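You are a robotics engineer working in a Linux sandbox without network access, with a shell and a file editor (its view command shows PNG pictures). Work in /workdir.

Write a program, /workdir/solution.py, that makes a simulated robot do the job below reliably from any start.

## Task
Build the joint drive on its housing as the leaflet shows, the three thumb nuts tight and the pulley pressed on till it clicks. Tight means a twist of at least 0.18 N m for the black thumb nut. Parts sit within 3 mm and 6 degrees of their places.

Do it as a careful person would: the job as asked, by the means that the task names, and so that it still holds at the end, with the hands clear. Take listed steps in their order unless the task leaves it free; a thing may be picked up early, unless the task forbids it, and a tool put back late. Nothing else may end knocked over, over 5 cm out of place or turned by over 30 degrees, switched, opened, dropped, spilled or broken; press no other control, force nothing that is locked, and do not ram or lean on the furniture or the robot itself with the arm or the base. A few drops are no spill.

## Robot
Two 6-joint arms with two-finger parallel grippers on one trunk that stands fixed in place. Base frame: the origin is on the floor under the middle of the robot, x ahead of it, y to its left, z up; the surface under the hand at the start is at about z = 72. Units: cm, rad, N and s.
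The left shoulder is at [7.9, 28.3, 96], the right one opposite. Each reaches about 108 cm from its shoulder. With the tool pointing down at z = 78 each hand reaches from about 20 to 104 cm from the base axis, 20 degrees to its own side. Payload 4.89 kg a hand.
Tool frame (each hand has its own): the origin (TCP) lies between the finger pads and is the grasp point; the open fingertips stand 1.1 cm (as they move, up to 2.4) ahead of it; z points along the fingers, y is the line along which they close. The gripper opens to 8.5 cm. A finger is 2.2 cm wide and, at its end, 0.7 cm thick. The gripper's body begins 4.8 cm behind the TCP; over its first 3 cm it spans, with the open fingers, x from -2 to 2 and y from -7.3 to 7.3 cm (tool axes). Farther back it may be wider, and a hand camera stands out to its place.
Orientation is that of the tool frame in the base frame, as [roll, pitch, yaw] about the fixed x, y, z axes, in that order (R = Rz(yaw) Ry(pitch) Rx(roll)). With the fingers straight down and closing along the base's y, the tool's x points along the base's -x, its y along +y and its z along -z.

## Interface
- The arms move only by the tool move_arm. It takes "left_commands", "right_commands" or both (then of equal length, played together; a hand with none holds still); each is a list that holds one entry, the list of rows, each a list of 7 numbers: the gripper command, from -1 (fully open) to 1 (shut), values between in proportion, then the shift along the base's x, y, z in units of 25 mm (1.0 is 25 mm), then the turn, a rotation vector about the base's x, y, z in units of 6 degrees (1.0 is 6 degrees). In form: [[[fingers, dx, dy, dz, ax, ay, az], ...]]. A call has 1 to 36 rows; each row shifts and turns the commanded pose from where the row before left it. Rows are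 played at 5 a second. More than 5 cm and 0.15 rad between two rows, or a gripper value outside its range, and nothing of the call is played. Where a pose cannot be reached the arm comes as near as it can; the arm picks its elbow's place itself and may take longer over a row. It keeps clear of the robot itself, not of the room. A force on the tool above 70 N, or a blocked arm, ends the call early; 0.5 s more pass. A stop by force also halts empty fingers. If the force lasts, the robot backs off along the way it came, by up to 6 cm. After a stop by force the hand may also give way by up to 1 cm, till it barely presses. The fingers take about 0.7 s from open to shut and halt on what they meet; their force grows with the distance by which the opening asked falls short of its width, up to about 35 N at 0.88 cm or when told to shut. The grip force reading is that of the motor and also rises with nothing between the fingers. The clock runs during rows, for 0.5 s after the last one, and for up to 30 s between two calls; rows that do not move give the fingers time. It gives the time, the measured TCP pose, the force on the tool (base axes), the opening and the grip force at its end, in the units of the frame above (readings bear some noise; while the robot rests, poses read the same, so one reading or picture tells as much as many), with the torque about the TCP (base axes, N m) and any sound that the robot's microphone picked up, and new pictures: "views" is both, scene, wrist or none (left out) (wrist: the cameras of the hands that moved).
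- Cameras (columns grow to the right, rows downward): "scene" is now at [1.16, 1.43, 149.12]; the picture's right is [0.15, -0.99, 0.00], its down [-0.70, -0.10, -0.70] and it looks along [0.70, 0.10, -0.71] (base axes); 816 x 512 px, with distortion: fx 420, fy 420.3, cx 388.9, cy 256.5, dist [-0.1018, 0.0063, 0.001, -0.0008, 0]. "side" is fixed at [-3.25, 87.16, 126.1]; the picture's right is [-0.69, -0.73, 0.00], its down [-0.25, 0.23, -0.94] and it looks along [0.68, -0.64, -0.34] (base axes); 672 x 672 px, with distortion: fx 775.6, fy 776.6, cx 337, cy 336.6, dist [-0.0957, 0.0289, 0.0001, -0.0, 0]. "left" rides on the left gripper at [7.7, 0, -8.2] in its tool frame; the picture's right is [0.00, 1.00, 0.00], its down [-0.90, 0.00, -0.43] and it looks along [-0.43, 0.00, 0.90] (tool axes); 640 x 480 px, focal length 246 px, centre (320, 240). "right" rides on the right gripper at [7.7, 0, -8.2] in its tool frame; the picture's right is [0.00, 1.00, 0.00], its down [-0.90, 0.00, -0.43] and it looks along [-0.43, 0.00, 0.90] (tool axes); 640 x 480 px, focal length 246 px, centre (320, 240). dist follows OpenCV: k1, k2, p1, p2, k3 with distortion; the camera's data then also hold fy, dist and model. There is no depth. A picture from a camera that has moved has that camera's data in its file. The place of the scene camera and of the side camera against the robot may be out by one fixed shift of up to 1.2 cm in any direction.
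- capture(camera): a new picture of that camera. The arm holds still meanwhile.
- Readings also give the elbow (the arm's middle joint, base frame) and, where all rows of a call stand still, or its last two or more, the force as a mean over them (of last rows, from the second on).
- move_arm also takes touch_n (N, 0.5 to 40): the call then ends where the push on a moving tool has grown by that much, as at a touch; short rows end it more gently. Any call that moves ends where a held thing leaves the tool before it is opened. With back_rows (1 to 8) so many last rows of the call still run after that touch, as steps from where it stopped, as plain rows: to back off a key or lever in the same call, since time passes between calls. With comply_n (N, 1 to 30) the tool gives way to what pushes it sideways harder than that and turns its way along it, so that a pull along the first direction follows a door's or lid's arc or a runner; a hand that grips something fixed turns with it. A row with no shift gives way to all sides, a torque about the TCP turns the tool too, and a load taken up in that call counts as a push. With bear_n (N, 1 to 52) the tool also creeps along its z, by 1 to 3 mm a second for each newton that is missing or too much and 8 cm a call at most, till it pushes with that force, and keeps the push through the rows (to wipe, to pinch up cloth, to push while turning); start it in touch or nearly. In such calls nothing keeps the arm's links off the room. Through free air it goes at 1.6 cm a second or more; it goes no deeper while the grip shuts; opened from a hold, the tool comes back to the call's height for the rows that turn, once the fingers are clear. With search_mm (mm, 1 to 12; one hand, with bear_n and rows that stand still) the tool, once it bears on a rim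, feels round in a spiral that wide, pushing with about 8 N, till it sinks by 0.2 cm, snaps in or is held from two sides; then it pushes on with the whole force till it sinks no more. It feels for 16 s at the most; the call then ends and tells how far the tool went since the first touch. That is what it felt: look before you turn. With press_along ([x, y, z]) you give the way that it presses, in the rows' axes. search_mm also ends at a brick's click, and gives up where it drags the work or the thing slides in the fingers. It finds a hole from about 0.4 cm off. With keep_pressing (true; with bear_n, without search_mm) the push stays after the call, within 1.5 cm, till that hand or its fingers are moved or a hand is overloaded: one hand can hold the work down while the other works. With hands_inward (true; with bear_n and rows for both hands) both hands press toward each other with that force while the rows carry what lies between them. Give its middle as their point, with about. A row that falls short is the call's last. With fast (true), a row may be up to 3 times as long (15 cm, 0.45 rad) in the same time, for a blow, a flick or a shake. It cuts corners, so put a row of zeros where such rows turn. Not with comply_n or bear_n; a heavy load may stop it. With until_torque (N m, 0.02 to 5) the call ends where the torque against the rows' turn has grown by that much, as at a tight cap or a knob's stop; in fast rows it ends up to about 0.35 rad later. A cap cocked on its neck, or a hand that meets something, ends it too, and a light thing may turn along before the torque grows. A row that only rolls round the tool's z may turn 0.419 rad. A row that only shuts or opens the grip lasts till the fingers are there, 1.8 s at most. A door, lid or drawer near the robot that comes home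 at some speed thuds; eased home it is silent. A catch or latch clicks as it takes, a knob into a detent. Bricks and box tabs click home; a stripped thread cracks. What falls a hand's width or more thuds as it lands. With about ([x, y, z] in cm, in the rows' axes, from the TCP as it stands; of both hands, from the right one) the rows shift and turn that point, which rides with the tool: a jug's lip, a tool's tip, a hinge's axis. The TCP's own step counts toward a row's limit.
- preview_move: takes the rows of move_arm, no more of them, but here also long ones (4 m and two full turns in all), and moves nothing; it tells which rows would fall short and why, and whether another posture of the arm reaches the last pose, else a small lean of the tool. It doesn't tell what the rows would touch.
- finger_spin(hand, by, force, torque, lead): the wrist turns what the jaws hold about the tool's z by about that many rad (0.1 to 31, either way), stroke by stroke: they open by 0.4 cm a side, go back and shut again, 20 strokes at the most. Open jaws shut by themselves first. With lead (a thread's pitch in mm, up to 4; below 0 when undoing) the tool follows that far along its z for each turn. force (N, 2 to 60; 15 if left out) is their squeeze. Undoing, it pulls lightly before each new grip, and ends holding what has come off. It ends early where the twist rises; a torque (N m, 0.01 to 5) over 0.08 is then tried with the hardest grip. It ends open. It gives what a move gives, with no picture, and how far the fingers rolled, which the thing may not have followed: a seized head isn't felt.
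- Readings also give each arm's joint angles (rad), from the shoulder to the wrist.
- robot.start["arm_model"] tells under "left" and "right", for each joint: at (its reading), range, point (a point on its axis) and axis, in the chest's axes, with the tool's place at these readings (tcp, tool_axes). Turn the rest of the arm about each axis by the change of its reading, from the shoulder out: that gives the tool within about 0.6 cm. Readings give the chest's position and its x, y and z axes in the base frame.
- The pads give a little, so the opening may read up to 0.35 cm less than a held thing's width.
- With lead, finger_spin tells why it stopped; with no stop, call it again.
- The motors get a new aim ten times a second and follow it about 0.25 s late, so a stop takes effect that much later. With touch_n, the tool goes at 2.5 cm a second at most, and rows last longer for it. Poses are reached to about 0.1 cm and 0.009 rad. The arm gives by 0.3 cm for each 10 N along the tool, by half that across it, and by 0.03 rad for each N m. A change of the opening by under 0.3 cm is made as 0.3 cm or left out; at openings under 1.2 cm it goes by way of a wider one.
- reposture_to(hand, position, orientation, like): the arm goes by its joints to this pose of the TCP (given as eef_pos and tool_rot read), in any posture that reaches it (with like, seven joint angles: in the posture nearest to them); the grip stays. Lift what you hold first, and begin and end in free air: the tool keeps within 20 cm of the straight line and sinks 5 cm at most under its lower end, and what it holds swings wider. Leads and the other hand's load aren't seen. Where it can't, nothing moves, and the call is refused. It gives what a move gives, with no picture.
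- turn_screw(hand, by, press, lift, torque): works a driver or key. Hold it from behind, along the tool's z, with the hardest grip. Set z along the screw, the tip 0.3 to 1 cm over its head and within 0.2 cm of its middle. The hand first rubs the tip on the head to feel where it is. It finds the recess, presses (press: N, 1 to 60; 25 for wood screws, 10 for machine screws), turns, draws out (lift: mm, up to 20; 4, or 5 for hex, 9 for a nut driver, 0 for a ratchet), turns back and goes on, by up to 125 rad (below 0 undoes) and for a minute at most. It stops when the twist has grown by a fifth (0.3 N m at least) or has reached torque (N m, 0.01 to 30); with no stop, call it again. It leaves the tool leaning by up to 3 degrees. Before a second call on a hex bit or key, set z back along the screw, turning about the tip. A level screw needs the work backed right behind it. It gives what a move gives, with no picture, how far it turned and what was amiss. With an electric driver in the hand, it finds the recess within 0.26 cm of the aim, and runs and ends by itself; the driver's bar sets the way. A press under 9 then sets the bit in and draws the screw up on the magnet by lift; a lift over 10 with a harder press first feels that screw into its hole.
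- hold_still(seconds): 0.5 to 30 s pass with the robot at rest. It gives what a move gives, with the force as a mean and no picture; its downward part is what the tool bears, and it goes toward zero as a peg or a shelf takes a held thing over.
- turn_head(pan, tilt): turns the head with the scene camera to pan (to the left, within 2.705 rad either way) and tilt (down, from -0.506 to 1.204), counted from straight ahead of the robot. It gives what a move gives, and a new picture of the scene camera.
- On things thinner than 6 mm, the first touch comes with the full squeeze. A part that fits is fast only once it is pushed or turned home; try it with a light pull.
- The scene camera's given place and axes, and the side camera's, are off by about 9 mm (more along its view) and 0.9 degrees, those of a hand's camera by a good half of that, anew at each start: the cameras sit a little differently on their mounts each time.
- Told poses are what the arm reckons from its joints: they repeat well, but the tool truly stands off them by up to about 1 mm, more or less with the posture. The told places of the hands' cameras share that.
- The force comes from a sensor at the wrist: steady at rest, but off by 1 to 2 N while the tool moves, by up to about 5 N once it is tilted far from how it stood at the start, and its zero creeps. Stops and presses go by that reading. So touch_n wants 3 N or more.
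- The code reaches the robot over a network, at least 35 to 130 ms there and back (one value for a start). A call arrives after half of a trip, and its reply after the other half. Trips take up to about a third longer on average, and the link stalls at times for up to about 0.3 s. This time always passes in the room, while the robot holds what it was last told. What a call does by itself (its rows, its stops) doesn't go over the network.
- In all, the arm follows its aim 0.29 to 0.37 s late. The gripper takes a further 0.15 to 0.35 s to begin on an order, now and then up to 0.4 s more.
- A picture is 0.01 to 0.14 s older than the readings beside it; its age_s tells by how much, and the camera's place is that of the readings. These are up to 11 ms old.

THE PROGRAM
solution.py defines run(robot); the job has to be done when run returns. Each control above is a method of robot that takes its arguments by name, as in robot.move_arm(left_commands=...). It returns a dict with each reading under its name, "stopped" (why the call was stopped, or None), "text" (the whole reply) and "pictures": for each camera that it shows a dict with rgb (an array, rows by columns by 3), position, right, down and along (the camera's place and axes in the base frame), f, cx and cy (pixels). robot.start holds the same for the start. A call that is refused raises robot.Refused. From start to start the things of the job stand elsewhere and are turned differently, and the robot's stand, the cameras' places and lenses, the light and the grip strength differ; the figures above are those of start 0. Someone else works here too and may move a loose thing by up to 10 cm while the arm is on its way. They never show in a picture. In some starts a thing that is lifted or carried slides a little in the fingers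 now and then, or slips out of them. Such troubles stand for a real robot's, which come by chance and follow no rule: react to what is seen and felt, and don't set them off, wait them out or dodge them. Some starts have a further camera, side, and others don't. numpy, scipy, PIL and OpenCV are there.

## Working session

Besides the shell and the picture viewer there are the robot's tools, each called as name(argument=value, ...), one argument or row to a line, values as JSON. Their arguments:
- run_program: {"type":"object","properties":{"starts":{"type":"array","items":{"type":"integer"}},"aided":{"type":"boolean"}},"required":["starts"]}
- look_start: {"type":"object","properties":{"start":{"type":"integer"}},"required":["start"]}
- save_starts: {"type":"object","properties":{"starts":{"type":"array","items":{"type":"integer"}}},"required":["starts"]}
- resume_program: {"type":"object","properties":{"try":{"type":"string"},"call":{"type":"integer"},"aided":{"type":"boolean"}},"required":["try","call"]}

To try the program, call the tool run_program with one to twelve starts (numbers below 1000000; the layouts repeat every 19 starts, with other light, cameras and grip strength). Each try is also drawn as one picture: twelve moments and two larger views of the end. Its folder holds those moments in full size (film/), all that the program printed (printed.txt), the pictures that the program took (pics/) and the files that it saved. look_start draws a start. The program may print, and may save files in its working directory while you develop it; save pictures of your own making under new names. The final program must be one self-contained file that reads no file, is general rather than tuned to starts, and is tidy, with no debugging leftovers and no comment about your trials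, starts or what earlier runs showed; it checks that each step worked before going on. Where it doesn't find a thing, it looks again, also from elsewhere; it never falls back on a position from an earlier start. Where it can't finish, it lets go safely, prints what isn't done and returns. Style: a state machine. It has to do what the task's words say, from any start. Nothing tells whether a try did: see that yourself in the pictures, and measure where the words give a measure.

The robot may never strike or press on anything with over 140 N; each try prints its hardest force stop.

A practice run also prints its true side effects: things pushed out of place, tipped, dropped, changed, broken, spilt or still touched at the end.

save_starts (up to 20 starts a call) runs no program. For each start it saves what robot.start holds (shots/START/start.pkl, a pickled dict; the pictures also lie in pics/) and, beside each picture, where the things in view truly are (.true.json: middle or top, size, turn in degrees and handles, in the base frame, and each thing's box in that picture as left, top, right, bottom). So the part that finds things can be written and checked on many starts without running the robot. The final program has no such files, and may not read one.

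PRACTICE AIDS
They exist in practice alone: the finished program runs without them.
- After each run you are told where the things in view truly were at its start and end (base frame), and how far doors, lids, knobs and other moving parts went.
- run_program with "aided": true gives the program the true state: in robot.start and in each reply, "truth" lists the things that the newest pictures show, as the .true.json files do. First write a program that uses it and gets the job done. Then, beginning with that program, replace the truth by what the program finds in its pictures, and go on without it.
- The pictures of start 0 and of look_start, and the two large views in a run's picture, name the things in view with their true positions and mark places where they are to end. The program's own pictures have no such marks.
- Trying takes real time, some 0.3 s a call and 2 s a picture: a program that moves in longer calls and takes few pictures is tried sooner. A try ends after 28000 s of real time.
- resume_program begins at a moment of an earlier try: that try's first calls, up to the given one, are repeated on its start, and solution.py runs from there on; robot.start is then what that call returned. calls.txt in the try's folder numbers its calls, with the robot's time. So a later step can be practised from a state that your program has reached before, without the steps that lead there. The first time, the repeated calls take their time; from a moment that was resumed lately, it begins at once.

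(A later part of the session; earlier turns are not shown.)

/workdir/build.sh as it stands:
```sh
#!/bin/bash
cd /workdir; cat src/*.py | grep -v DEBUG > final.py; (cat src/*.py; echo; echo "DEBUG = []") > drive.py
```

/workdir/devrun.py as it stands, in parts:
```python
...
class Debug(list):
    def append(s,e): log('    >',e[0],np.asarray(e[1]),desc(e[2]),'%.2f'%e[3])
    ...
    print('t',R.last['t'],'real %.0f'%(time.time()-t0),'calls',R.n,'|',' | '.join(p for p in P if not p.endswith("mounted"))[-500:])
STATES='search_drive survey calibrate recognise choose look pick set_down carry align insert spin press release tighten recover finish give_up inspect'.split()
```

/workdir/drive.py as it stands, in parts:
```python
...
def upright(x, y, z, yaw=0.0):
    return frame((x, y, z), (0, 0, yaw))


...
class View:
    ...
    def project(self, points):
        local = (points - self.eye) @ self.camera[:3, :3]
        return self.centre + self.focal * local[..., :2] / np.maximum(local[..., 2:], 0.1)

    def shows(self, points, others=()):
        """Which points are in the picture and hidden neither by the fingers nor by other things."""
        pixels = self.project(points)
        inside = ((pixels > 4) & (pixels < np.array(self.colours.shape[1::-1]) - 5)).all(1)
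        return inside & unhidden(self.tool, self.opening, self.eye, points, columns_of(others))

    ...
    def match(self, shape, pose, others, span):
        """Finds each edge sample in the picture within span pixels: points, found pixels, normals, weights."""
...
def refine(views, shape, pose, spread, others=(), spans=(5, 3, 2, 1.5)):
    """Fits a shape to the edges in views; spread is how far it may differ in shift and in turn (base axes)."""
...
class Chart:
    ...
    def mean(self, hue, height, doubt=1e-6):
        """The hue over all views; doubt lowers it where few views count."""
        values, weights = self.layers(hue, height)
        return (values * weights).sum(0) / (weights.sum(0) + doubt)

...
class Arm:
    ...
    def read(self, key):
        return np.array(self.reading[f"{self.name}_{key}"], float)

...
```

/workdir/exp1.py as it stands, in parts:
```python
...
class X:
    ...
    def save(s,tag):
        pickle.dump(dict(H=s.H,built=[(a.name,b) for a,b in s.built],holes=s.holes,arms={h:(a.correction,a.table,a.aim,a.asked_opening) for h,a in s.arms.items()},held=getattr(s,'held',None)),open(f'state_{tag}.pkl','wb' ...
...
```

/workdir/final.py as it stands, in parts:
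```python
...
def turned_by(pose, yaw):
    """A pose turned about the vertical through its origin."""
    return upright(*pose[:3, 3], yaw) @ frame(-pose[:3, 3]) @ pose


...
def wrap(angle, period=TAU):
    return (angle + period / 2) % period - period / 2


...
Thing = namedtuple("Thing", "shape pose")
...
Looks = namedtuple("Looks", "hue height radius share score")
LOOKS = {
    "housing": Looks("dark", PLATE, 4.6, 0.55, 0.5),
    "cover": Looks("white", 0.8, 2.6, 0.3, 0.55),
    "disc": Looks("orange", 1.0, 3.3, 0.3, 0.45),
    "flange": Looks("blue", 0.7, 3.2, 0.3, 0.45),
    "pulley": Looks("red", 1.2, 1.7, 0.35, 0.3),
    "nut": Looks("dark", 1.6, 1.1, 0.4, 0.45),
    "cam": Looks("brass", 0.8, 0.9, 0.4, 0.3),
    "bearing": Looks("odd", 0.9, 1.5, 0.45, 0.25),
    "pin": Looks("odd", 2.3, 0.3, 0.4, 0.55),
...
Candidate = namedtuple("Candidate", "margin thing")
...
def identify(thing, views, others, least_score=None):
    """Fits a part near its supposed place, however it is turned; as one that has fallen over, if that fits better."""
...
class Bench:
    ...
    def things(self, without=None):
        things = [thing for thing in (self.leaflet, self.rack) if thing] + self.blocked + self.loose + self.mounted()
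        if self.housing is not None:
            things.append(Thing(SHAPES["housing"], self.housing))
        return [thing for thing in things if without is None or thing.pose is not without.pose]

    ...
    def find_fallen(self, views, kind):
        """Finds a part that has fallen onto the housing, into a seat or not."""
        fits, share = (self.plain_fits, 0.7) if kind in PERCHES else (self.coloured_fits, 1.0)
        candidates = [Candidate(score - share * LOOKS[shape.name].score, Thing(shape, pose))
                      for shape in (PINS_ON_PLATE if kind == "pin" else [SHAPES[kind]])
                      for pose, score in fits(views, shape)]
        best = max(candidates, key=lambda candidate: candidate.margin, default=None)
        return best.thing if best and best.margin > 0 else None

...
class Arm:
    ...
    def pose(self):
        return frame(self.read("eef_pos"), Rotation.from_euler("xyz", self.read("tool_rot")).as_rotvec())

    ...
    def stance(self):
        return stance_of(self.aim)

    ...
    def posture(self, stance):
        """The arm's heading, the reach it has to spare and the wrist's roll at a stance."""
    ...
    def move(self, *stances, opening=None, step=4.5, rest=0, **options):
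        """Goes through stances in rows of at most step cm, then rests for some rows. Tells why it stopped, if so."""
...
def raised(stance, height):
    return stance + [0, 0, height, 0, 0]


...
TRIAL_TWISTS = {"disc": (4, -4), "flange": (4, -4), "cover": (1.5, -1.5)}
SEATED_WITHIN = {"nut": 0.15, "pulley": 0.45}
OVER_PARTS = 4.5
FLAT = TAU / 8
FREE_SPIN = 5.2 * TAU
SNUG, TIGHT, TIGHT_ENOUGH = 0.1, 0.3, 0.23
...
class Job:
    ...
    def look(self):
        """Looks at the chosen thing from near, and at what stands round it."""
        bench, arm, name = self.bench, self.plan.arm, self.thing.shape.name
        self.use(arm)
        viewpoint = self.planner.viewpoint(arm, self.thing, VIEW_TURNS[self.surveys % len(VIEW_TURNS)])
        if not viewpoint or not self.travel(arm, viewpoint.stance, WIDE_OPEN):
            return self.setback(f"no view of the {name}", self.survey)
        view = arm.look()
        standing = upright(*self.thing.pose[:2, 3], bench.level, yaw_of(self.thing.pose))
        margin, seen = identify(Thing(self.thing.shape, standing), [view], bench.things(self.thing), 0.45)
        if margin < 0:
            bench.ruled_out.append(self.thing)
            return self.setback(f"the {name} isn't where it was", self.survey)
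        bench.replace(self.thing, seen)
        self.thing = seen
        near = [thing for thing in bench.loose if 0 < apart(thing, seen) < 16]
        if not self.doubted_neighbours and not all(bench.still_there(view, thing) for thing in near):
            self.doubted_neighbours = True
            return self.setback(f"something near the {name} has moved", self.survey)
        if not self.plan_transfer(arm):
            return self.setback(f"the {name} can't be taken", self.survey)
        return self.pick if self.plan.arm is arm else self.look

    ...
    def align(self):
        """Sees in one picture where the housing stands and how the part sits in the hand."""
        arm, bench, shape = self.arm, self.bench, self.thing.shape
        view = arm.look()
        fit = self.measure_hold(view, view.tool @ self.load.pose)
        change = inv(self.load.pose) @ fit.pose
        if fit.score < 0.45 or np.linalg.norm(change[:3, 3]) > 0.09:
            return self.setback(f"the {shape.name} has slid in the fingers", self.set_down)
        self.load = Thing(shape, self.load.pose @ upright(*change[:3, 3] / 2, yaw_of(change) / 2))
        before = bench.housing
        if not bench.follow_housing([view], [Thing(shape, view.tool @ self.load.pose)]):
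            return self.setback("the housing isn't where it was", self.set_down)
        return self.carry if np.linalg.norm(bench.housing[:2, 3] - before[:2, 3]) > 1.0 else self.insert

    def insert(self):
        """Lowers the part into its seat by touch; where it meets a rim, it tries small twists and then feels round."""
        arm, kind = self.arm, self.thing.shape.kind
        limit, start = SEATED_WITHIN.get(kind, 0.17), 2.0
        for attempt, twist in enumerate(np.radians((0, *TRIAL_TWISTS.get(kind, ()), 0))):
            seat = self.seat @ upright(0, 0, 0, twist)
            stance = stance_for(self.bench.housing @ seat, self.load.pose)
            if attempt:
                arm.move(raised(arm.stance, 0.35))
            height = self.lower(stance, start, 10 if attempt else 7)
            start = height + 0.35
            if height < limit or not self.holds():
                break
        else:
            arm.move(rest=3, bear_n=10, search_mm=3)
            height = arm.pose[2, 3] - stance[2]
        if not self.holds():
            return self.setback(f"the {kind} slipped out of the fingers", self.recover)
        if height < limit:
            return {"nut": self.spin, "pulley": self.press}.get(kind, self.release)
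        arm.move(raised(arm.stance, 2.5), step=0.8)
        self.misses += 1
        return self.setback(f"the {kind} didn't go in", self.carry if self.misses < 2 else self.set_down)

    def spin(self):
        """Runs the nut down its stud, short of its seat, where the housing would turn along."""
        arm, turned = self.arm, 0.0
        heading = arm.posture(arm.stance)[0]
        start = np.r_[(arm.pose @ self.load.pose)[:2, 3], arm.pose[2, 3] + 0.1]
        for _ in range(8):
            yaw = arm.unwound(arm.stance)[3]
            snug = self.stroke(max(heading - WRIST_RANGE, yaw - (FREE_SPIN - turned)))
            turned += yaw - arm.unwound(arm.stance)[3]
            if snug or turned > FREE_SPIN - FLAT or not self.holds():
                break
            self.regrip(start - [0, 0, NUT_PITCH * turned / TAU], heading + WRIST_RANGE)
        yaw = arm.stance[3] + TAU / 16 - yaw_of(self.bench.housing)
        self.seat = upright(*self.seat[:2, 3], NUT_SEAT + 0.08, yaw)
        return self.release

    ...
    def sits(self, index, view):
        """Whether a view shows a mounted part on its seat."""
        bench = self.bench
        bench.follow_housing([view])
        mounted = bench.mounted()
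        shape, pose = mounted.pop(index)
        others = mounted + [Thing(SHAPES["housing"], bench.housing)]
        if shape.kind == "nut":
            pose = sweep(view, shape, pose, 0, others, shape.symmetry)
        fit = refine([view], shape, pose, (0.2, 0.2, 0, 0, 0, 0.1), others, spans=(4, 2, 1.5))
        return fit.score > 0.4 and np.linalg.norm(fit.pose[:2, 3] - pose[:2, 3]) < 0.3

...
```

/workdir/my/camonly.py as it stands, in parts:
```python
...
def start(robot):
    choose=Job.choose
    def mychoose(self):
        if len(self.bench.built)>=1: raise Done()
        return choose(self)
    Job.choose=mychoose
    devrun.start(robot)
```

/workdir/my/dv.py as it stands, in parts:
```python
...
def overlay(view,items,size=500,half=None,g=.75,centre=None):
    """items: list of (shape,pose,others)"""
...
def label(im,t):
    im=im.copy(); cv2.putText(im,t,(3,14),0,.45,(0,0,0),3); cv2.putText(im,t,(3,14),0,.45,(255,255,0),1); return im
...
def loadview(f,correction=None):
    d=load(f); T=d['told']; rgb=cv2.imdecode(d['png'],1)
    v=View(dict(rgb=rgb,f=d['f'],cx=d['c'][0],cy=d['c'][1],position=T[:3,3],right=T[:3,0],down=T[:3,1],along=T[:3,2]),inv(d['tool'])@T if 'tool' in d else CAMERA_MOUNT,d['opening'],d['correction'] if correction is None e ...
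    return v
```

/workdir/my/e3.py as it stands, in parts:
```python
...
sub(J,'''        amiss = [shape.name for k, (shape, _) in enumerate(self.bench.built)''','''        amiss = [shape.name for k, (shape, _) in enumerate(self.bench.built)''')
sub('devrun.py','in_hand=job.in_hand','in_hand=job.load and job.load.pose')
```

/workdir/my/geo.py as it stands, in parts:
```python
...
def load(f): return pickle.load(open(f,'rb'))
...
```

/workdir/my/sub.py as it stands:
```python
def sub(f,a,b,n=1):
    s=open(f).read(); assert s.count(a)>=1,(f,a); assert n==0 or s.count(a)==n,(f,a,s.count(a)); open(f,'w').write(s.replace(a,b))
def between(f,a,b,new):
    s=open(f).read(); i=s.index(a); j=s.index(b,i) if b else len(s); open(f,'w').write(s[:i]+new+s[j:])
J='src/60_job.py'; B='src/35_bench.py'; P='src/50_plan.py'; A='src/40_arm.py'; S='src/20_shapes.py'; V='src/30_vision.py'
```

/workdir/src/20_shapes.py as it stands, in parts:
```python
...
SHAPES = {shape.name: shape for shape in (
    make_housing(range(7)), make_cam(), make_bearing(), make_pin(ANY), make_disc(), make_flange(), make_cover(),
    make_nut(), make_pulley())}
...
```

```bash
cd /workdir; for s in 200 203 208; do sed -n '/== insert/,/== choose/p' runs/033_start$s/log.txt | cut -c1-230; done; grep -n "def turned_by" -A4 src/10_geometry.py; grep -n "def raised" -A4 src/*.py; python3 - <<'EOF'
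import pickle
d=pickle.load(open('start0/start.pkl','rb')) if __import__('os').path.exists('start0/start.pkl') else pickle.load(open('shots/1/start.pkl','rb'))
print(d['arm_model']['left']['range'])
EOF
```

```text
== insert (after call 43) real 101 at 20:49 cam
  #44 t97.6 r n3  [65.74, -6.62, 82.15] yaw 28.7 F [-0.7, -0.6, 0.4] T 0.02 w 1.96 
  #45 t100.0 r n13 {'touch_n': 7} [65.72, -6.6, 81.16] yaw 28.7 F [-0.9, 0.2, 1.4] T 0.01 w 1.96 stopped in row 9 (right hand): TOUCH
    > insert cam [0.] 0.30 0.00 5.50 y0.0 1.01
  #46 t100.9 r n1  [65.7, -6.6, 81.44] yaw 28.7 F [-1.4, 0.4, -0.3] T -0.01 w 1.96 
  #47 t102.1 r n2  [65.7, -6.6, 81.43] yaw 28.7 F [-1.3, 0.5, -0.5] T 0.0 w 1.96 
  #48 t103.9 r n9 {'touch_n': 10} [65.71, -6.6, 81.12] yaw 28.7 F [-0.5, 0.0, 0.9] T 0.01 w 1.96 stopped in row 6 (right hand): TOUCH
    > insert cam [0.] 0.30 0.00 5.50 y0.0 0.97
  #49 t109.0 r n3 {'bear_n': 10, 'search_mm': 3} [65.55, -6.49, 80.12] yaw 28.7 F [-1.0, -0.5, 1.9] T 0.0 w 1.96 the right tool went since the first touch: [-0.16, 0.09, -0.98] | stopped in row 3 (right hand): it sank and bears ag
    > search cam [0] 0.30 0.00 5.50 y0.0 -0.03
== release (after call 49) real 115 at 20:49 cam
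  #50 t110.4 r n1  [65.55, -6.49, 80.12] yaw 28.7 F [-1.0, 0.0, 0.4] T 0.01 w 2.76 
  #51 t112.2 r n5  [65.57, -6.52, 84.6] yaw 28.7 F [-1.6, -0.4, 0.9] T -0.01 w 2.76 
    0052_release_cam.vw tool-eef [-0.02  0.02 -0.  ] aim-eef [-0.02  0.02  0.02]
    > housing 0 65.30 -6.67 72.07 y30.9 0.95
    > sits cam [0] 0.03 0.03 0.00 y-1.8 0.73
PRINT cam mounted
== choose (after call 52) real 119 at 20:49 cam
== insert (after call 42) real 97 at 20:48 cam
  #43 t85.9 l n3  [77.23, 7.35, 82.28] yaw 81.1 F [0.0, 0.4, -0.4] T 0.0 w 1.93 
  #44 t89.3 l n13 {'touch_n': 7} [77.16, 7.32, 80.2] yaw 81.1 F [0.1, 0.0, 0.6] T 0.01 w 1.93 stopped in row 13 (left hand): TOUCH
    > insert cam [0.] 0.30 0.00 5.50 y0.0 -0.07
== release (after call 44) real 104 at 20:48 cam
  #45 t90.5 l n1  [77.28, 7.32, 80.21] yaw 81.1 F [-0.2, 0.2, -0.2] T 0.02 w 2.76 
  #46 t92.2 l n5  [77.25, 7.3, 84.66] yaw 81.1 F [0.1, 0.0, -0.7] T -0.01 w 2.76 
    0047_release_cam.vw tool-eef [-0.04 -0.01 -0.  ] aim-eef [-0.03 -0.02  0.03]
    > housing 0 77.15 7.61 72.15 y-95.7 0.87
    > sits cam [0] -0.01 0.03 0.00 y0.1 0.78
PRINT cam mounted
== choose (after call 47) real 109 at 20:48 cam
== insert (after call 76) real 147 at 20:50 cam
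  #77 t149.7 l n3  [79.11, 4.6, 82.03] yaw 94.8 F [-0.5, -0.4, 0.8] T 0.01 w 1.96 
  #78 t152.2 l n13 {'touch_n': 7} [79.15, 4.6, 81.06] yaw 94.8 F [-0.1, -0.5, 1.3] T 0.03 w 1.96 stopped in row 9 (left hand): TOUCH
    > insert cam [0.] 0.30 0.00 5.50 y0.0 0.99
  #79 t153.1 l n1  [79.12, 4.61, 81.39] yaw 94.8 F [-0.7, 0.0, 0.7] T 0.01 w 1.96 
  #80 t154.3 l n2  [79.13, 4.61, 81.39] yaw 94.8 F [-0.9, 0.1, 0.7] T 0.01 w 1.96 
  #81 t157.2 l n9 {'touch_n': 10} [79.19, 4.65, 80.09] yaw 94.8 F [-0.1, -0.5, 2.2] T 0.01 w 1.96 stopped in row 9 (left hand): TOUCH
    > insert cam [0.] 0.30 0.00 5.50 y0.0 0.02
== release (after call 81) real 154 at 20:50 cam
  #82 t158.8 l n1  [79.19, 4.65, 80.08] yaw 94.8 F [-0.3, -0.5, 1.1] T 0.01 w 2.76 
  #83 t160.5 l n5  [79.17, 4.64, 84.57] yaw 94.8 F [-0.4, -0.1, 0.2] T 0.01 w 2.76 
    0084_release_cam.vw tool-eef [ 0.02  0.03 -0.01] aim-eef [ 0.02 -0.01  0.01]
    > housing 0 79.16 4.98 72.00 y-89.8 0.88
    > sits cam [0] -0.03 -0.03 0.00 y1.9 0.67
PRINT cam mounted
== choose (after call 84) real 158 at 20:50 cam
37:def turned_by(pose, yaw):
38-    """A pose turned about the vertical through its origin."""
39-    return upright(*pose[:3, 3], yaw) @ frame(-pose[:3, 3]) @ pose
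40-
41-
src/50_plan.py:90:def raised(stance, height):
src/50_plan.py-91-    return stance + [0, 0, height, 0, 0]
src/50_plan.py-92-
src/50_plan.py-93-
src/50_plan.py-94-class Planner:
[[-2.96706, 2.96706], [-1.65806, 1.95477], [0.0, 0.0], [0.03491, 2.86234], [-1.15192, 4.76475], [-2.96706, 2.96706], [-3.05433, 3.05433]]
```

```bash
cd /workdir; grep -nE "^==|PRINT|> (bearing|top bearing)" runs/033_start208/log.txt | cut -c1-150; ls runs/033_start208 | head -60
```

```text
1:== survey (after call 0) real 0 at 20:47 
19:== calibrate (after call 17) real 25 at 20:48 
39:== recognise (after call 34) real 71 at 20:49 
49:    > bearing [95.6 -9. ] 95.71 -9.18 72.03 y0.0 0.15
57:PRINT setback: not found: bearing
58:== survey (after call 34) real 75 at 20:49 
76:== recognise (after call 51) real 102 at 20:49 
86:    > bearing [95.4 -8.8] 95.70 -9.18 72.03 y0.0 0.13
94:PRINT setback: not found: bearing
95:== survey (after call 51) real 105 at 20:49 
113:== recognise (after call 68) real 131 at 20:49 
123:    > bearing [95.2 -8.8] 95.66 -9.20 72.03 y0.0 0.17
131:== choose (after call 68) real 134 at 20:50 
132:== look (after call 68) real 134 at 20:50 cam
138:== pick (after call 70) real 138 at 20:50 cam
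144:== carry (after call 74) real 143 at 20:50 cam
146:== align (after call 75) real 146 at 20:50 cam
150:== insert (after call 76) real 147 at 20:50 cam
158:== release (after call 81) real 154 at 20:50 cam
164:PRINT cam mounted
165:== choose (after call 84) real 158 at 20:50 cam
0002_survey_none.vw
0004_survey_none.vw
0006_survey_none.vw
0008_survey_none.vw
0011_survey_none.vw
0013_survey_none.vw
0015_survey_none.vw
0017_survey_none.vw
0019_calibrate_none.vw
0021_calibrate_none.vw
0023_calibrate_none.vw
0025_calibrate_none.vw
0028_calibrate_none.vw
0030_calibrate_none.vw
0032_calibrate_none.vw
0034_calibrate_none.vw
0036_survey_none.vw
0038_survey_none.vw
0040_survey_none.vw
0042_survey_none.vw
0045_survey_none.vw
0047_survey_none.vw
0049_survey_none.vw
0051_survey_none.vw
0053_survey_none.vw
0055_survey_none.vw
0057_survey_none.vw
0059_survey_none.vw
0062_survey_none.vw
0064_survey_none.vw
0066_survey_none.vw
0068_survey_none.vw
0070_look_cam.vw
0074_pick_cam.vw
0076_align_cam.vw
0084_release_cam.vw
calls.txt
film
film.png
log.txt
pics
printed.txt
solution.py
state_0000_survey.pkl
state_0034_survey.pkl
state_0051_survey.pkl
state_0068_choose.pkl
state_0074_carry.pkl
state_0084_choose.pkl
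```

```bash
cd /workdir; cat > my/t41.py <<'EOF'
from dv import *
from PIL import Image
d=sys.argv[1]; fs=sorted(glob.glob(d+'/0*_survey_*.vw')); ims=[]
m=load(sorted(glob.glob(d+'/0*_look_*.vw'))[0]); st=pickle.load(open(sorted(glob.glob(d+'/state_*_choose.pkl'))[0],'rb'))
P=upright(float(sys.argv[2]),float(sys.argv[3]),m['level'])
for f in fs:
    a=load(f)['arm']; v=loadview(f,st['_arms'][a=='right'][0])
    if v.shows(P[None,:3,3]+[0,0,1]).all():
        fit=refine([v],SHAPES['bearing'],P,(1,1,0,0,0,.3),spans=(3,2,1.5))
        ims.append((np.linalg.norm(v.eye-P[:3,3]),label(overlay(v,[],200,22,centre=v.project(P[:3,3]+[0,0,.6])),f'{os.path.basename(f)[:4]} {np.linalg.norm(v.eye-P[:3,3]):.0f} {fit.score:.2f}')))
ims=[i for _,i in sorted(ims,key=lambda x:x[0])][:18]
while len(ims)%6: ims.append(np.zeros_like(ims[0]))
Image.fromarray(np.vstack([np.hstack(ims[k:k+6]) for k in range(0,len(ims),6)]).astype(np.uint8)).save('my/o_t41.png')
EOF
python3 my/t41.py runs/033_start208 95.7 -9.2; grep -h "> bearing " runs/03[013]_*/log.txt runs/02[5-9]*/log.txt | awk '{print $NF}' | sort -n | awk '{a[NR]=$1} END{for(i=1;i<=NR;i++) printf "%s ", a[i]}' | cut -c1-1500
```

```text
0.00 0.13 0.15 0.17 0.22 0.22 0.26 0.27 0.29 0.30 0.30 0.32 0.34 0.35 0.41 0.42 0.45 0.45 0.45 0.46 0.47 0.49 0.49 0.49 0.50 0.51 0.51 0.51 0.52 0.52 0.52 0.52 0.52 0.53 0.53 0.54 0.54 0.54 0.55 0.55 0.55 0.55 0.56 0.56 0.56 0.57 0.57 0.57 0.57 0.58 0.59 0.60 0.60 0.61 0.62 0.62 0.63 0.63 0.63 0.64 0.64 0.65 0.65 0.66 0.67 0.67 0.67 0.67 0.69 0.69 0.69 0.71 0.71 0.71 0.72 0.72 0.72 0.74 0.74 0.74 0.74 0.75 0.76 0.78 0.79 0.79 0.81 0.81 0.81 0.82 0.82 0.82 0.84 0.85 0.88 0.89 0.93 0.96 0.98 
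```

View /workdir/my/o_t41.png

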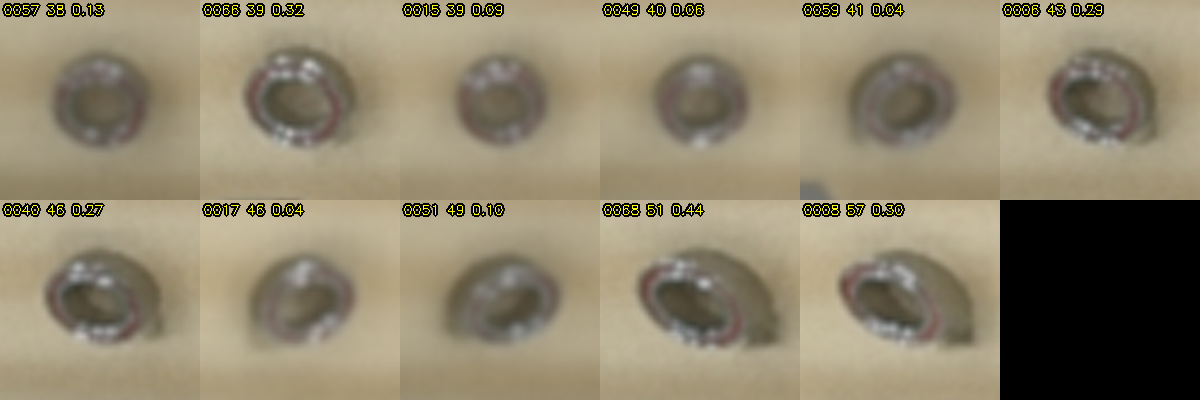

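```bash
cd /workdir; cat > my/t42.py <<'EOF'
import re,glob,collections,numpy as np,sys
S=collections.defaultdict(list)
for f in sorted(sum((glob.glob(f'runs/{p}_*/log.txt') for p in sys.argv[1:]),[])):
    t=open(f).read()
    if 'DROP' in t: continue
    st=f.split('start')[1].split('/')[0]; state=''
    for l in t.split('\n'):
        if l.startswith('=='): state=l.split()[1]
        m=re.match(r' +> ([a-z ]+?) (\[|0 )',l)
        if m and not m[1].startswith(('insert','search','hold','press','fallen')): S[m[1]].append((float(l.split()[-1]),st))
for k,v in sorted(S.items()):
    v.sort(); a=np.array([x for x,_ in v]); print('%-18s n%4d med %.2f |'%(k,len(a),np.median(a)),' '.join(f'{x:.2f}@{s}' for x,s in v[:9]))
EOF
python3 my/t42.py '02[2-9]' '03[0-9]'; ls shots | wc -l
```

```text
bearing            n 176 med 0.56 | 0.00@18 0.01@10 0.02@10 0.02@10 0.03@10 0.04@20 0.07@23 0.08@23 0.08@3
calibration        n 130 med 0.16 | 0.12@206 0.12@41 0.12@67 0.13@19 0.13@20 0.13@200 0.13@203 0.13@205 0.13@207
cam                n 155 med 0.78 | 0.28@3 0.31@23 0.34@39 0.36@47 0.40@3 0.44@39 0.48@3 0.52@3 0.52@3
cover              n 211 med 0.81 | 0.11@3 0.11@3 0.11@3 0.12@0 0.12@3 0.12@3 0.13@23 0.13@23 0.13@3
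disc               n 170 med 0.83 | 0.02@12 0.23@38 0.24@38 0.26@20 0.43@20 0.45@23 0.53@23 0.58@23 0.64@23
flange             n 182 med 0.83 | 0.43@84 0.43@84 0.44@84 0.46@84 0.46@84 0.52@3 0.53@84 0.54@3 0.54@3
held bearing       n  85 med 1.00 | 0.67@5 0.80@12 0.95@75 0.96@63 0.97@42 0.99@18 0.99@20 0.99@39 0.99@40
held cam           n 115 med 0.78 | 0.33@18 0.49@90 0.54@204 0.55@12 0.60@71 0.62@47 0.63@92 0.64@201 0.64@69
held cover         n  73 med 0.93 | 0.51@40 0.56@40 0.77@93 0.78@5 0.79@42 0.81@40 0.81@65 0.81@86 0.83@41
held disc          n  81 med 0.94 | 0.83@91 0.83@93 0.84@74 0.85@1007 0.85@20 0.85@38 0.86@40 0.86@47 0.86@65
held flange        n  77 med 0.92 | 0.75@5 0.77@65 0.80@68 0.80@72 0.80@91 0.81@74 0.82@41 0.82@69 0.82@73
held housing       n  11 med 0.91 | 0.87@82 0.88@65 0.89@90 0.90@63 0.90@73 0.91@84 0.94@6 0.94@71 0.95@206
held leaning nut   n   5 med 0.59 | 0.53@3 0.57@23 0.59@3 0.70@11 0.78@13
held lying nut     n  25 med 0.64 | 0.52@11 0.52@23 0.59@6 0.60@6 0.60@6 0.60@6 0.62@6 0.62@6 0.63@6
held lying pin     n   8 med 0.51 | 0.00@40 0.38@13 0.41@13 0.46@10 0.55@20 0.56@43 0.57@23 0.61@11
held nut           n 269 med 0.90 | 0.23@76 0.55@10 0.55@57 0.57@38 0.71@67 0.72@82 0.73@45 0.76@13 0.76@86
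held pin           n 516 med 1.00 | 0.45@5 0.58@67 0.61@63 0.62@68 0.67@63 0.74@13 0.74@91 0.76@72 0.78@41
held pulley        n  57 med 0.89 | 0.76@92 0.78@5 0.80@5 0.80@88 0.81@39 0.81@5 0.82@88 0.83@89 0.85@41
held upturned nut  n   6 med 0.48 | 0.47@43 0.48@20 0.48@43 0.49@11 0.49@23 0.50@23
housing            n1434 med 0.91 | 0.14@73 0.17@201 0.28@5 0.57@47 0.59@41 0.62@3 0.64@0 0.64@40 0.64@68
leaning nut        n 104 med 0.17 | 0.00@84 0.09@11 0.09@84 0.10@11 0.10@23 0.10@23 0.12@84 0.12@84 0.13@3
lying nut          n 111 med 0.27 | 0.01@84 0.07@23 0.08@11 0.08@11 0.08@23 0.09@84 0.10@84 0.14@84 0.14@84
lying pin          n 256 med 0.21 | -0.28@203 -0.11@18 -0.04@68 -0.01@18 0.00@18 0.00@18 0.00@18 0.00@18 0.00@18
nut                n 633 med 0.93 | 0.01@84 0.02@84 0.06@84 0.07@23 0.07@3 0.08@23 0.09@11 0.09@23 0.09@3
pin                n1340 med 0.87 | 0.00@18 0.00@18 0.00@20 0.00@3 0.00@40 0.00@6 0.00@94 0.02@13 0.03@13
pulley             n 191 med 0.84 | 0.56@208 0.58@92 0.61@3 0.62@204 0.63@13 0.63@23 0.64@13 0.64@208 0.65@208
sits bearing       n  34 med 1.00 | 0.97@38 0.99@42 1.00@1007 1.00@12 1.00@39 1.00@40 1.00@41 1.00@43 1.00@45
sits cam           n  47 med 0.74 | 0.43@206 0.44@209 0.51@12 0.51@202 0.60@201 0.61@204 0.64@90 0.64@92 0.66@42
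sits cover         n  53 med 0.93 | 0.85@42 0.85@74 0.86@63 0.86@69 0.86@88 0.86@91 0.86@94 0.87@39 0.87@40
sits disc          n  33 med 0.92 | 0.81@39 0.81@47 0.82@84 0.82@91 0.84@72 0.85@42 0.85@65 0.86@69 0.87@82
sits flange        n  32 med 0.96 | 0.88@57 0.89@1007 0.90@65 0.90@89 0.90@92 0.91@42 0.93@68 0.94@67 0.94@75
sits nut           n 159 med 0.94 | 0.44@41 0.68@47 0.69@1007 0.72@69 0.74@65 0.74@71 0.75@41 0.75@74 0.75@93
sits pin           n 238 med 0.90 | 0.56@71 0.62@40 0.62@69 0.65@84 0.67@82 0.67@90 0.69@47 0.71@1007 0.71@12
sits pulley        n  42 med 0.98 | 0.75@47 0.79@92 0.85@38 0.87@89 0.88@41 0.89@39 0.91@40 0.92@86 0.92@91
still bearing      n  22 med 1.00 | 0.88@11 0.91@43 0.95@19 0.99@11 0.99@74 1.00@11 1.00@11 1.00@11 1.00@20
still cam          n  10 med 0.88 | 0.59@19 0.59@38 0.62@10 0.68@3 0.88@11 0.88@23 0.89@10 0.93@38 0.96@11
still cover        n  27 med 0.93 | 0.05@3 0.85@68 0.86@72 0.87@5 0.88@5 0.88@68 0.88@68 0.88@86 0.90@40
still disc         n  39 med 0.96 | 0.00@0 0.69@94 0.70@19 0.82@92 0.86@43 0.89@94 0.93@73 0.93@94 0.94@3
still flange       n  27 med 0.93 | 0.00@74 0.83@39 0.85@39 0.86@20 0.88@20 0.88@42 0.89@20 0.91@39 0.91@47
still lying pin    n   1 med 0.50 | 0.50@20
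still nut          n 283 med 0.95 | 0.00@39 0.12@20 0.22@38 0.28@43 0.54@43 0.74@11 0.79@209 0.82@11 0.82@39
still pin          n 330 med 0.95 | 0.52@3 0.57@1007 0.57@3 0.57@63 0.59@23 0.59@91 0.60@65 0.61@13 0.62@63
still pulley       n  82 med 0.92 | 0.75@12 0.75@19 0.79@45 0.82@42 0.83@12 0.83@38 0.83@47 0.83@71 0.85@11
tighten nut        n  63 med 0.93 | 0.44@88 0.56@89 0.65@92 0.66@40 0.68@68 0.71@93 0.74@41 0.74@82 0.74@86
top bearing        n  54 med 1.00 | 0.86@18 0.96@47 0.96@89 0.99@20 0.99@39 0.99@42 0.99@68 0.99@70 0.99@75
top cam            n  65 med 0.79 | 0.54@211 0.56@18 0.56@94 0.58@207 0.63@18 0.69@42 0.69@75 0.72@200 0.72@209
top cover          n  42 med 0.94 | 0.05@20 0.06@69 0.81@5 0.86@68 0.87@38 0.88@38 0.88@43 0.88@5 0.89@88
top disc           n  49 med 0.96 | 0.82@5 0.83@42 0.89@12 0.90@74 0.91@69 0.91@71 0.92@39 0.92@94 0.93@40
top flange         n  47 med 0.97 | 0.00@23 0.00@86 0.42@84 0.87@5 0.88@0 0.89@43 0.90@40 0.91@57 0.91@65
top housing        n  11 med 0.82 | 0.52@84 0.55@65 0.72@92 0.74@71 0.77@90 0.82@6 0.87@206 0.92@82 0.93@204
top leaning nut    n   7 med 0.83 | 0.00@88 0.41@6 0.74@3 0.83@23 0.84@3 0.86@11 0.86@13
top lying nut      n  26 med 0.67 | 0.00@88 0.59@6 0.61@6 0.61@6 0.63@6 0.63@6 0.63@6 0.64@6 0.65@6
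top lying pin      n  19 med 0.44 | 0.00@89 0.31@74 0.31@82 0.31@82 0.33@11 0.33@72 0.33@74 0.35@92 0.38@84
top nut            n 177 med 0.96 | 0.00@88 0.34@6 0.79@13 0.83@13 0.85@23 0.85@3 0.85@38 0.85@43 0.85@90
top pin            n 282 med 1.00 | 0.34@38 0.41@23 0.55@20 0.57@72 0.57@84 0.62@3 0.62@82 0.63@11 0.64@89
top pulley         n  38 med 1.00 | 0.91@38 0.93@1007 0.93@76 0.96@38 0.96@41 0.97@19 0.98@0 0.99@23 0.99@38
top upturned nut   n   8 med 0.76 | 0.00@88 0.22@6 0.72@23 0.75@11 0.76@43 0.77@43 0.79@23 0.80@20
upturned nut       n 107 med 0.11 | 0.00@84 0.00@84 0.01@84 0.03@11 0.04@11 0.04@84 0.05@84 0.07@23 0.07@3
20
```

save_starts(
  starts=[208,300,301,302,303,304,305,306,307,308,309,310,311,312,313,314,315,316,317,318],
)

```text
shots/208: start.pkl, pics/000_scene.true.json, pics/000_right.true.json, pics/000_left.true.json, pics/000_side.true.json
shots/300: start.pkl, pics/000_scene.true.json, pics/000_right.true.json, pics/000_left.true.json, pics/000_side.true.json
shots/301: start.pkl, pics/000_scene.true.json, pics/000_right.true.json, pics/000_left.true.json, pics/000_side.true.json
shots/302: start.pkl, pics/000_scene.true.json, pics/000_right.true.json, pics/000_left.true.json, pics/000_side.true.json
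shots/303: start.pkl, pics/000_scene.true.json, pics/000_right.true.json, pics/000_left.true.json, pics/000_side.true.json
shots/304: start.pkl, pics/000_scene.true.json, pics/000_right.true.json, pics/000_left.true.json, pics/000_side.true.json
shots/305: start.pkl, pics/000_scene.true.json, pics/000_right.true.json, pics/000_left.true.json, pics/000_side.true.json
shots/306: start.pkl, pics/000_scene.true.json, pics/000_right.true.json, pics/000_left.true.json, pics/000_side.true.json
shots/307: start.pkl, pics/000_scene.true.json, pics/000_right.true.json, pics/000_left.true.json, pics/000_side.true.json
shots/308: start.pkl, pics/000_scene.true.json, pics/000_right.true.json, pics/000_left.true.json, pics/000_side.true.json
shots/309: start.pkl, pics/000_scene.true.json, pics/000_right.true.json, pics/000_left.true.json, pics/000_side.true.json
shots/310: start.pkl, pics/000_scene.true.json, pics/000_right.true.json, pics/000_left.true.json, pics/000_side.true.json
shots/311: start.pkl, pics/000_scene.true.json, pics/000_right.true.json, pics/000_left.true.json, pics/000_side.true.json
shots/312: start.pkl, pics/000_scene.true.json, pics/000_right.true.json, pics/000_left.true.json, pics/000_side.true.json
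shots/313: start.pkl, pics/000_scene.true.json, pics/000_right.true.json, pics/000_left.true.json, pics/000_side.true.json
shots/314: start.pkl, pics/000_scene.true.json, pics/000_right.true.json, pics/000_left.true.json, pics/000_side.true.json
shots/315: start.pkl, pics/000_scene.true.json, pics/000_right.true.json, pics/000_left.true.json, pics/000_side.true.json
shots/316: start.pkl, pics/000_scene.true.json, pics/000_right.true.json, pics/000_left.true.json, pics/000_side.true.json
shots/317: start.pkl, pics/000_scene.true.json, pics/000_right.true.json, pics/000_left.true.json, pics/000_side.true.json
shots/318: start.pkl, pics/000_scene.true.json, pics/000_right.true.json, pics/000_left.true.json, pics/000_side.true.json
```

```bash
cd /workdir; grep -hE "> cam " runs/02[2-9]_start39/log.txt runs/02[2-9]_start47/log.txt runs/02[2-9]_start3/log.txt runs/02[2-9]_start23/log.txt; grep -h "> bearing " runs/0{22,23,24,25,26,27,28}_*/log.txt | awk '$NF<0.3' | head -40
```

```text
    > cam [ 83.2 -34.8] 83.32 -34.89 72.02 y-64.2 0.88
    > cam [ 83.2 -34.8] 83.33 -34.88 72.01 y-64.3 0.87
    > cam [ 66.2 -16. ] 66.22 -15.87 72.01 y-157.4 0.34
    > cam [ 66.4 -16.2] 66.51 -16.38 72.01 y-164.9 0.44
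    > cam [68.6 -5.6] 68.98 -5.92 72.03 y-94.5 0.36
    > cam [ 99.4 -24.8] 99.61 -24.89 72.09 y88.4 0.40
    > cam [ 69.2 -27.8] 69.05 -27.88 72.09 y41.7 0.62
    > cam [72.8  6. ] 72.13 6.25 72.09 y167.9 0.28
    > cam [ 69.2 -27.6] 69.20 -27.87 72.09 y50.4 0.62
    > cam [ 99.4 -24.8] 99.52 -24.93 72.10 y28.4 0.57
    > cam [ 99.2 -24.8] 99.59 -24.90 72.10 y32.9 0.61
    > cam [ 99.4 -24.8] 99.57 -24.95 72.10 y27.9 0.59
    > cam [ 99.4 -24.8] 99.60 -24.97 72.10 y14.8 0.52
    > cam [ 99.4 -24.8] 99.52 -24.96 72.10 y25.6 0.56
    > cam [ 99.2 -24.8] 99.55 -24.90 72.10 y47.0 0.59
    > cam [ 99.4 -24.8] 99.59 -24.93 72.10 y27.9 0.64
    > cam [ 99.4 -24.8] 99.48 -25.00 72.10 y7.5 0.48
    > cam [ 99.4 -24.8] 99.54 -24.96 72.10 y29.0 0.56
    > cam [ 99.2 -24.8] 99.58 -24.90 72.10 y33.1 0.64
    > cam [ 99.4 -24.8] 99.57 -24.96 72.10 y23.7 0.65
    > cam [ 99.2 -24.8] 99.47 -25.06 72.10 y1.2 0.52
    > cam [78.4 15.4] 78.54 15.43 72.06 y-58.2 0.90
    > cam [63.6 14. ] 63.29 14.46 72.06 y111.7 0.31
    > cam [63.8 14. ] 63.65 13.98 72.06 y-18.8 0.68
    > cam [63.6 14. ] 63.59 13.96 72.06 y-25.5 0.81
    > cam [63.8 14. ] 63.63 13.95 72.06 y-25.0 0.78
    > cam [78.6 15.6] 78.57 15.48 72.07 y-58.3 0.88
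    > cam [78.4 15.6] 78.53 15.50 72.07 y-55.5 0.81
    > cam [78.6 15.4] 78.57 15.47 72.07 y-56.2 0.86
    > cam [78.6 15.6] 78.56 15.49 72.07 y-54.4 0.83
    > cam [78.6 15.6] 78.59 15.54 72.07 y-32.2 0.84
    > cam [78.4 15.6] 78.54 15.48 72.07 y-56.4 0.87
    > cam [78.4 15.4] 78.57 15.48 72.07 y-57.0 0.88
    > cam [78.6 15.6] 78.56 15.49 72.07 y-60.3 0.89
    > cam [78.6 15.6] 78.56 15.47 72.07 y-58.6 0.90
    > bearing [72.   5.8] 72.01 5.70 72.06 y0.0 0.13
    > bearing [72.   5.8] 72.69 6.35 72.06 y0.0 0.08
    > bearing [72.   5.8] 72.01 5.72 72.06 y0.0 0.16
    > bearing [ 62.8 -11.6] 62.22 -10.73 72.06 y0.0 0.07
    > bearing [72.   5.8] 71.95 5.62 72.06 y0.0 0.11
    > bearing [ 72.2 -21.6] 72.57 -21.12 72.09 y0.0 0.09
    > bearing [72.4  6.2] 72.84 6.20 72.09 y0.0 0.08
    > bearing [ 72.2 -21.6] 71.73 -21.16 72.09 y0.0 0.10
    > bearing [72.4  6.2] 73.13 6.50 72.09 y0.0 0.11
    > bearing [73.8 -6.6] 73.11 -6.52 71.96 y0.0 0.12
    > bearing [ 96.8 -45.8] 96.52 -46.04 72.04 y0.0 0.25
    > bearing [86.2  4.4] 85.34 3.74 72.04 y0.0 0.02
    > bearing [86.2  4.4] 85.09 3.75 72.04 y0.0 0.03
    > bearing [86.4 -5.6] 86.84 -5.01 72.04 y0.0 0.01
    > bearing [86.2  4.4] 86.81 4.49 72.04 y0.0 0.02
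    > bearing [74.2  9.8] 73.48 9.10 72.05 y0.0 0.04
    > bearing [ 96.8 -45.6] 97.07 -46.10 72.05 y0.0 0.27grep: runs/027_*/log.txt: No such file or directory
grep: runs/028_*/log.txt: No such file or directory
```

```bash
cd /workdir; cat > my/t43.py <<'EOF'
import pickle,glob,cv2,numpy as np,os
def stats(rgb):
    g=rgb.astype(np.float32).mean(2)
    def grad(s):
        b=cv2.GaussianBlur(g,(0,0),s); return np.hypot(cv2.Sobel(b,-1,1,0),cv2.Sobel(b,-1,0,1))/8
    a,b=grad(.5),grad(2.0); m=(b>np.percentile(b,98.5))&(a>=cv2.dilate(a,np.ones((3,3)))*.85)
    flat=b<np.percentile(b,30); noise=np.std((g-cv2.GaussianBlur(g,(0,0),1.5))[flat])
    px=rgb[::4,::4].reshape(-1,3).astype(float); w=(px[:,0]-px[:,2])/(px.sum(1)+1); wood=px[(w>.09)&(w<.3)&(px.sum(1)>250)]
    return np.median(a[m]/b[m]),noise,len(wood)/len(px),*(np.median(wood,0) if len(wood) else (0,0,0)),(rgb.max(2)>=254).mean()
R=[]
for d in sorted(glob.glob('shots/*'),key=lambda d:int(d[6:])):
    p=pickle.load(open(d+'/start.pkl','rb'))['pictures']
    R.append((int(d[6:]),stats(p['left']['rgb']),stats(p['right']['rgb'])))
pickle.dump(R,open('my/t43.pkl','wb'))
import sys
if len(sys.argv)>1:
  for s,a,b in R: print(s,*['| sharp %.2f noise %.1f wood %.2f %3.0f %3.0f %3.0f sat %.2f'%x for x in(a,b)])
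EOF
python3 my/t43.py all
```

```text
0 | sharp 2.42 noise 1.3 wood 0.22 182 168 131 sat 0.00 | sharp 2.74 noise 2.9 wood 0.27 204 184 142 sat 0.00
1 | sharp 1.81 noise 1.7 wood 0.48 153 133  98 sat 0.00 | sharp 2.31 noise 2.0 wood 0.52 187 163 122 sat 0.00
2 | sharp 2.39 noise 1.4 wood 0.41 198 174 126 sat 0.01 | sharp 2.46 noise 2.1 wood 0.44 205 182 130 sat 0.00
3 | sharp 1.95 noise 0.9 wood 0.31 161 146 108 sat 0.00 | sharp 2.46 noise 2.0 wood 0.28 183 156 111 sat 0.00
4 | sharp 2.81 noise 1.9 wood 0.39 162 143 103 sat 0.00 | sharp 2.03 noise 0.8 wood 0.27 159 146 109 sat 0.00
5 | sharp 2.68 noise 2.0 wood 0.44 171 149 107 sat 0.00 | sharp 2.04 noise 2.1 wood 0.40 186 162 117 sat 0.00
6 | sharp 2.16 noise 1.1 wood 0.45 168 150 111 sat 0.00 | sharp 2.06 noise 1.1 wood 0.35 161 144 108 sat 0.00
7 | sharp 2.32 noise 1.7 wood 0.40 160 140  96 sat 0.00 | sharp 2.03 noise 0.9 wood 0.33 154 134  95 sat 0.00
8 | sharp 2.49 noise 2.2 wood 0.23 159 147 110 sat 0.00 | sharp 2.27 noise 1.5 wood 0.43 182 164 122 sat 0.00
9 | sharp 2.68 noise 1.9 wood 0.56 161 136  97 sat 0.00 | sharp 2.18 noise 1.1 wood 0.31 177 151 109 sat 0.00
10 | sharp 2.67 noise 2.0 wood 0.44 185 157 106 sat 0.00 | sharp 2.53 noise 1.7 wood 0.42 205 173 119 sat 0.00
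11 | sharp 2.52 noise 2.0 wood 0.45 159 138 104 sat 0.00 | sharp 2.27 noise 1.8 wood 0.38 162 146 111 sat 0.00
12 | sharp 2.82 noise 2.5 wood 0.48 172 159 113 sat 0.00 | sharp 2.17 noise 1.7 wood 0.36 207 187 132 sat 0.00
13 | sharp 2.58 noise 1.8 wood 0.47 166 145 108 sat 0.00 | sharp 2.12 noise 1.4 wood 0.33 214 191 142 sat 0.01
14 | sharp 2.56 noise 2.1 wood 0.36 186 162 115 sat 0.00 | sharp 2.23 noise 1.5 wood 0.28 188 169 123 sat 0.00
15 | sharp 2.24 noise 1.0 wood 0.45 133 113  80 sat 0.00 | sharp 2.46 noise 1.5 wood 0.32 149 126  90 sat 0.00
16 | sharp 2.08 noise 1.0 wood 0.57 187 164 116 sat 0.00 | sharp 2.36 noise 1.8 wood 0.45 227 197 141 sat 0.06
17 | sharp 1.98 noise 1.1 wood 0.48 137 121  87 sat 0.00 | sharp 1.97 noise 1.9 wood 0.38 164 147 109 sat 0.00
18 | sharp 2.36 noise 1.1 wood 0.47 167 149 117 sat 0.00 | sharp 2.89 noise 2.0 wood 0.45 157 137 105 sat 0.00
208 | sharp 2.16 noise 1.3 wood 0.48 148 137 104 sat 0.00 | sharp 1.79 noise 0.8 wood 0.36 172 156 119 sat 0.00
300 | sharp 2.80 noise 2.4 wood 0.49 144 134 102 sat 0.00 | sharp 2.63 noise 2.1 wood 0.24 201 186 144 sat 0.00
301 | sharp 2.40 noise 1.3 wood 0.48 159 132  88 sat 0.00 | sharp 2.35 noise 2.0 wood 0.34 144 129  94 sat 0.00
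302 | sharp 2.29 noise 1.7 wood 0.50 168 147 107 sat 0.00 | sharp 2.10 noise 1.2 wood 0.35 223 200 152 sat 0.06
303 | sharp 2.30 noise 1.3 wood 0.39 166 146 102 sat 0.00 | sharp 2.34 noise 1.0 wood 0.42 179 158 114 sat 0.00
304 | sharp 2.07 noise 1.1 wood 0.38 156 132  95 sat 0.00 | sharp 2.32 noise 1.3 wood 0.32 202 173 128 sat 0.00
305 | sharp 2.34 noise 1.7 wood 0.43 142 127  95 sat 0.00 | sharp 2.02 noise 1.0 wood 0.26 151 139 109 sat 0.00
306 | sharp 1.94 noise 2.1 wood 0.50 172 150 111 sat 0.00 | sharp 2.31 noise 1.2 wood 0.34 158 139 103 sat 0.00
307 | sharp 2.12 noise 2.1 wood 0.31 136 122  87 sat 0.00 | sharp 2.30 noise 2.1 wood 0.35 164 143 102 sat 0.00
308 | sharp 1.89 noise 0.8 wood 0.32 160 139  99 sat 0.00 | sharp 2.06 noise 1.5 wood 0.29 163 146 106 sat 0.00
309 | sharp 1.88 noise 2.2 wood 0.63 166 140  97 sat 0.00 | sharp 2.66 noise 1.8 wood 0.36 196 168 123 sat 0.00
310 | sharp 2.64 noise 2.2 wood 0.46 161 141 100 sat 0.00 | sharp 1.99 noise 1.5 wood 0.43 179 159 116 sat 0.00
311 | sharp 2.35 noise 1.2 wood 0.44 159 138 102 sat 0.00 | sharp 2.22 noise 1.2 wood 0.33 193 176 136 sat 0.00
312 | sharp 2.81 noise 2.0 wood 0.33 186 162 117 sat 0.00 | sharp 2.35 noise 1.2 wood 0.30 166 144 103 sat 0.00
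313 | sharp 2.28 noise 1.5 wood 0.36 171 151 112 sat 0.00 | sharp 2.21 noise 1.2 wood 0.33 198 177 134 sat 0.00
314 | sharp 2.28 noise 1.4 wood 0.38 177 156 118 sat 0.00 | sharp 2.59 noise 1.8 wood 0.25 198 180 142 sat 0.00
315 | sharp 2.58 noise 1.9 wood 0.48 160 139  98 sat 0.00 | sharp 2.22 noise 1.0 wood 0.42 160 140 104 sat 0.00
316 | sharp 2.54 noise 1.0 wood 0.49 142 119  80 sat 0.00 | sharp 2.34 noise 1.0 wood 0.42 168 141 102 sat 0.00
317 | sharp 2.41 noise 1.6 wood 0.41 124 113  87 sat 0.00 | sharp 1.99 noise 0.9 wood 0.32 152 136 106 sat 0.00
318 | sharp 2.34 noise 1.4 wood 0.22 148 136 106 sat 0.00 | sharp 2.58 noise 1.4 wood 0.33 161 144 113 sat 0.00
1007 | sharp 2.36 noise 1.5 wood 0.40 179 163 123 sat 0.00 | sharp 2.04 noise 2.2 wood 0.30 198 181 139 sat 0.01
```

```bash
cd /workdir; python3 - <<'EOF'
import sys; sys.path.insert(0,'my')
from sub import *
sub(B,'''"cam": Looks("brass", 0.8, 0.9, 0.4, 0.3),
    "bearing": Looks("odd", 0.9, 1.5, 0.45, 0.25),''','''"cam": Looks("brass", 0.8, 0.9, 0.4, 0.22),
    "bearing": Looks("odd", 0.9, 1.5, 0.45, 0.08),''')
sub(B,'''Candidate(score - share * LOOKS[shape.name].score, Thing(shape, pose))''','''Candidate(score - max(share * LOOKS[shape.name].score, 0.3), Thing(shape, pose))''')
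sub(J,'''SEATED_WITHIN = {"nut": 0.15, "pulley": 0.45}
''','''SEATED_WITHIN = {"nut": 0.15, "pulley": 0.45}
FAINT_SCORES = {"cam": 0.33}
CAM_PLAY, HOUSING_GIVE = 0.12, 0.1
''')
sub(J,'''        margin, seen = identify(Thing(self.thing.shape, standing), [view], bench.things(self.thing), 0.45)
''','''        least_score = FAINT_SCORES.get(name, 0.45)
        margin, seen = identify(Thing(self.thing.shape, standing), [view], bench.things(self.thing), least_score)
''')
sub(J,'''        if fit.score < 0.45 or np.linalg.norm(change[:3, 3]) > 0.09:''','''        if fit.score < FAINT_SCORES.get(shape.name, 0.45) or np.linalg.norm(change[:3, 3]) > 0.09:''')
sub(J,'''        return fit.score > 0.4 and np.linalg.norm(fit.pose[:2, 3] - pose[:2, 3]) < 0.3''','''        return fit.score > FAINT_SCORES.get(shape.name, 0.4) and np.linalg.norm(fit.pose[:2, 3] - pose[:2, 3]) < 0.3''')
sub(J,'''{"nut": self.spin, "pulley": self.press}.get(kind, self.release)''','''{"cam": self.centre, "nut": self.spin, "pulley": self.press}.get(kind, self.release)''')
sub(J,'''    def spin(self):''','''    def centre(self):
        """Turns the cam to one end of its play on the shaft, till the housing gives way, and back to the middle."""
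        arm = self.arm
        way = math.copysign(1, wrap(arm.posture(arm.stance)[0] - arm.stance[3]))
        loose = raised(arm.stance, 0.1)
        arm.move(loose, loose + [0, 0, 0, way * (CAM_PLAY + HOUSING_GIVE), 0], rest=1)
        arm.move(loose + [0, 0, 0, way * HOUSING_GIVE, 0], rest=1)
        self.bench.housing = turned_by(self.bench.housing, way * HOUSING_GIVE)
        return self.release

    def spin(self):''')
sub('devrun.py',"insert spin","insert centre spin")
EOF
./build.sh; python3 my/lint.py final.py | grep -E "undefined|long|unused (glob|meth|attr)|shadow" | grep -vE " (shape|kind|hole|name)$"
```

```text
unused globals {'run'}
```

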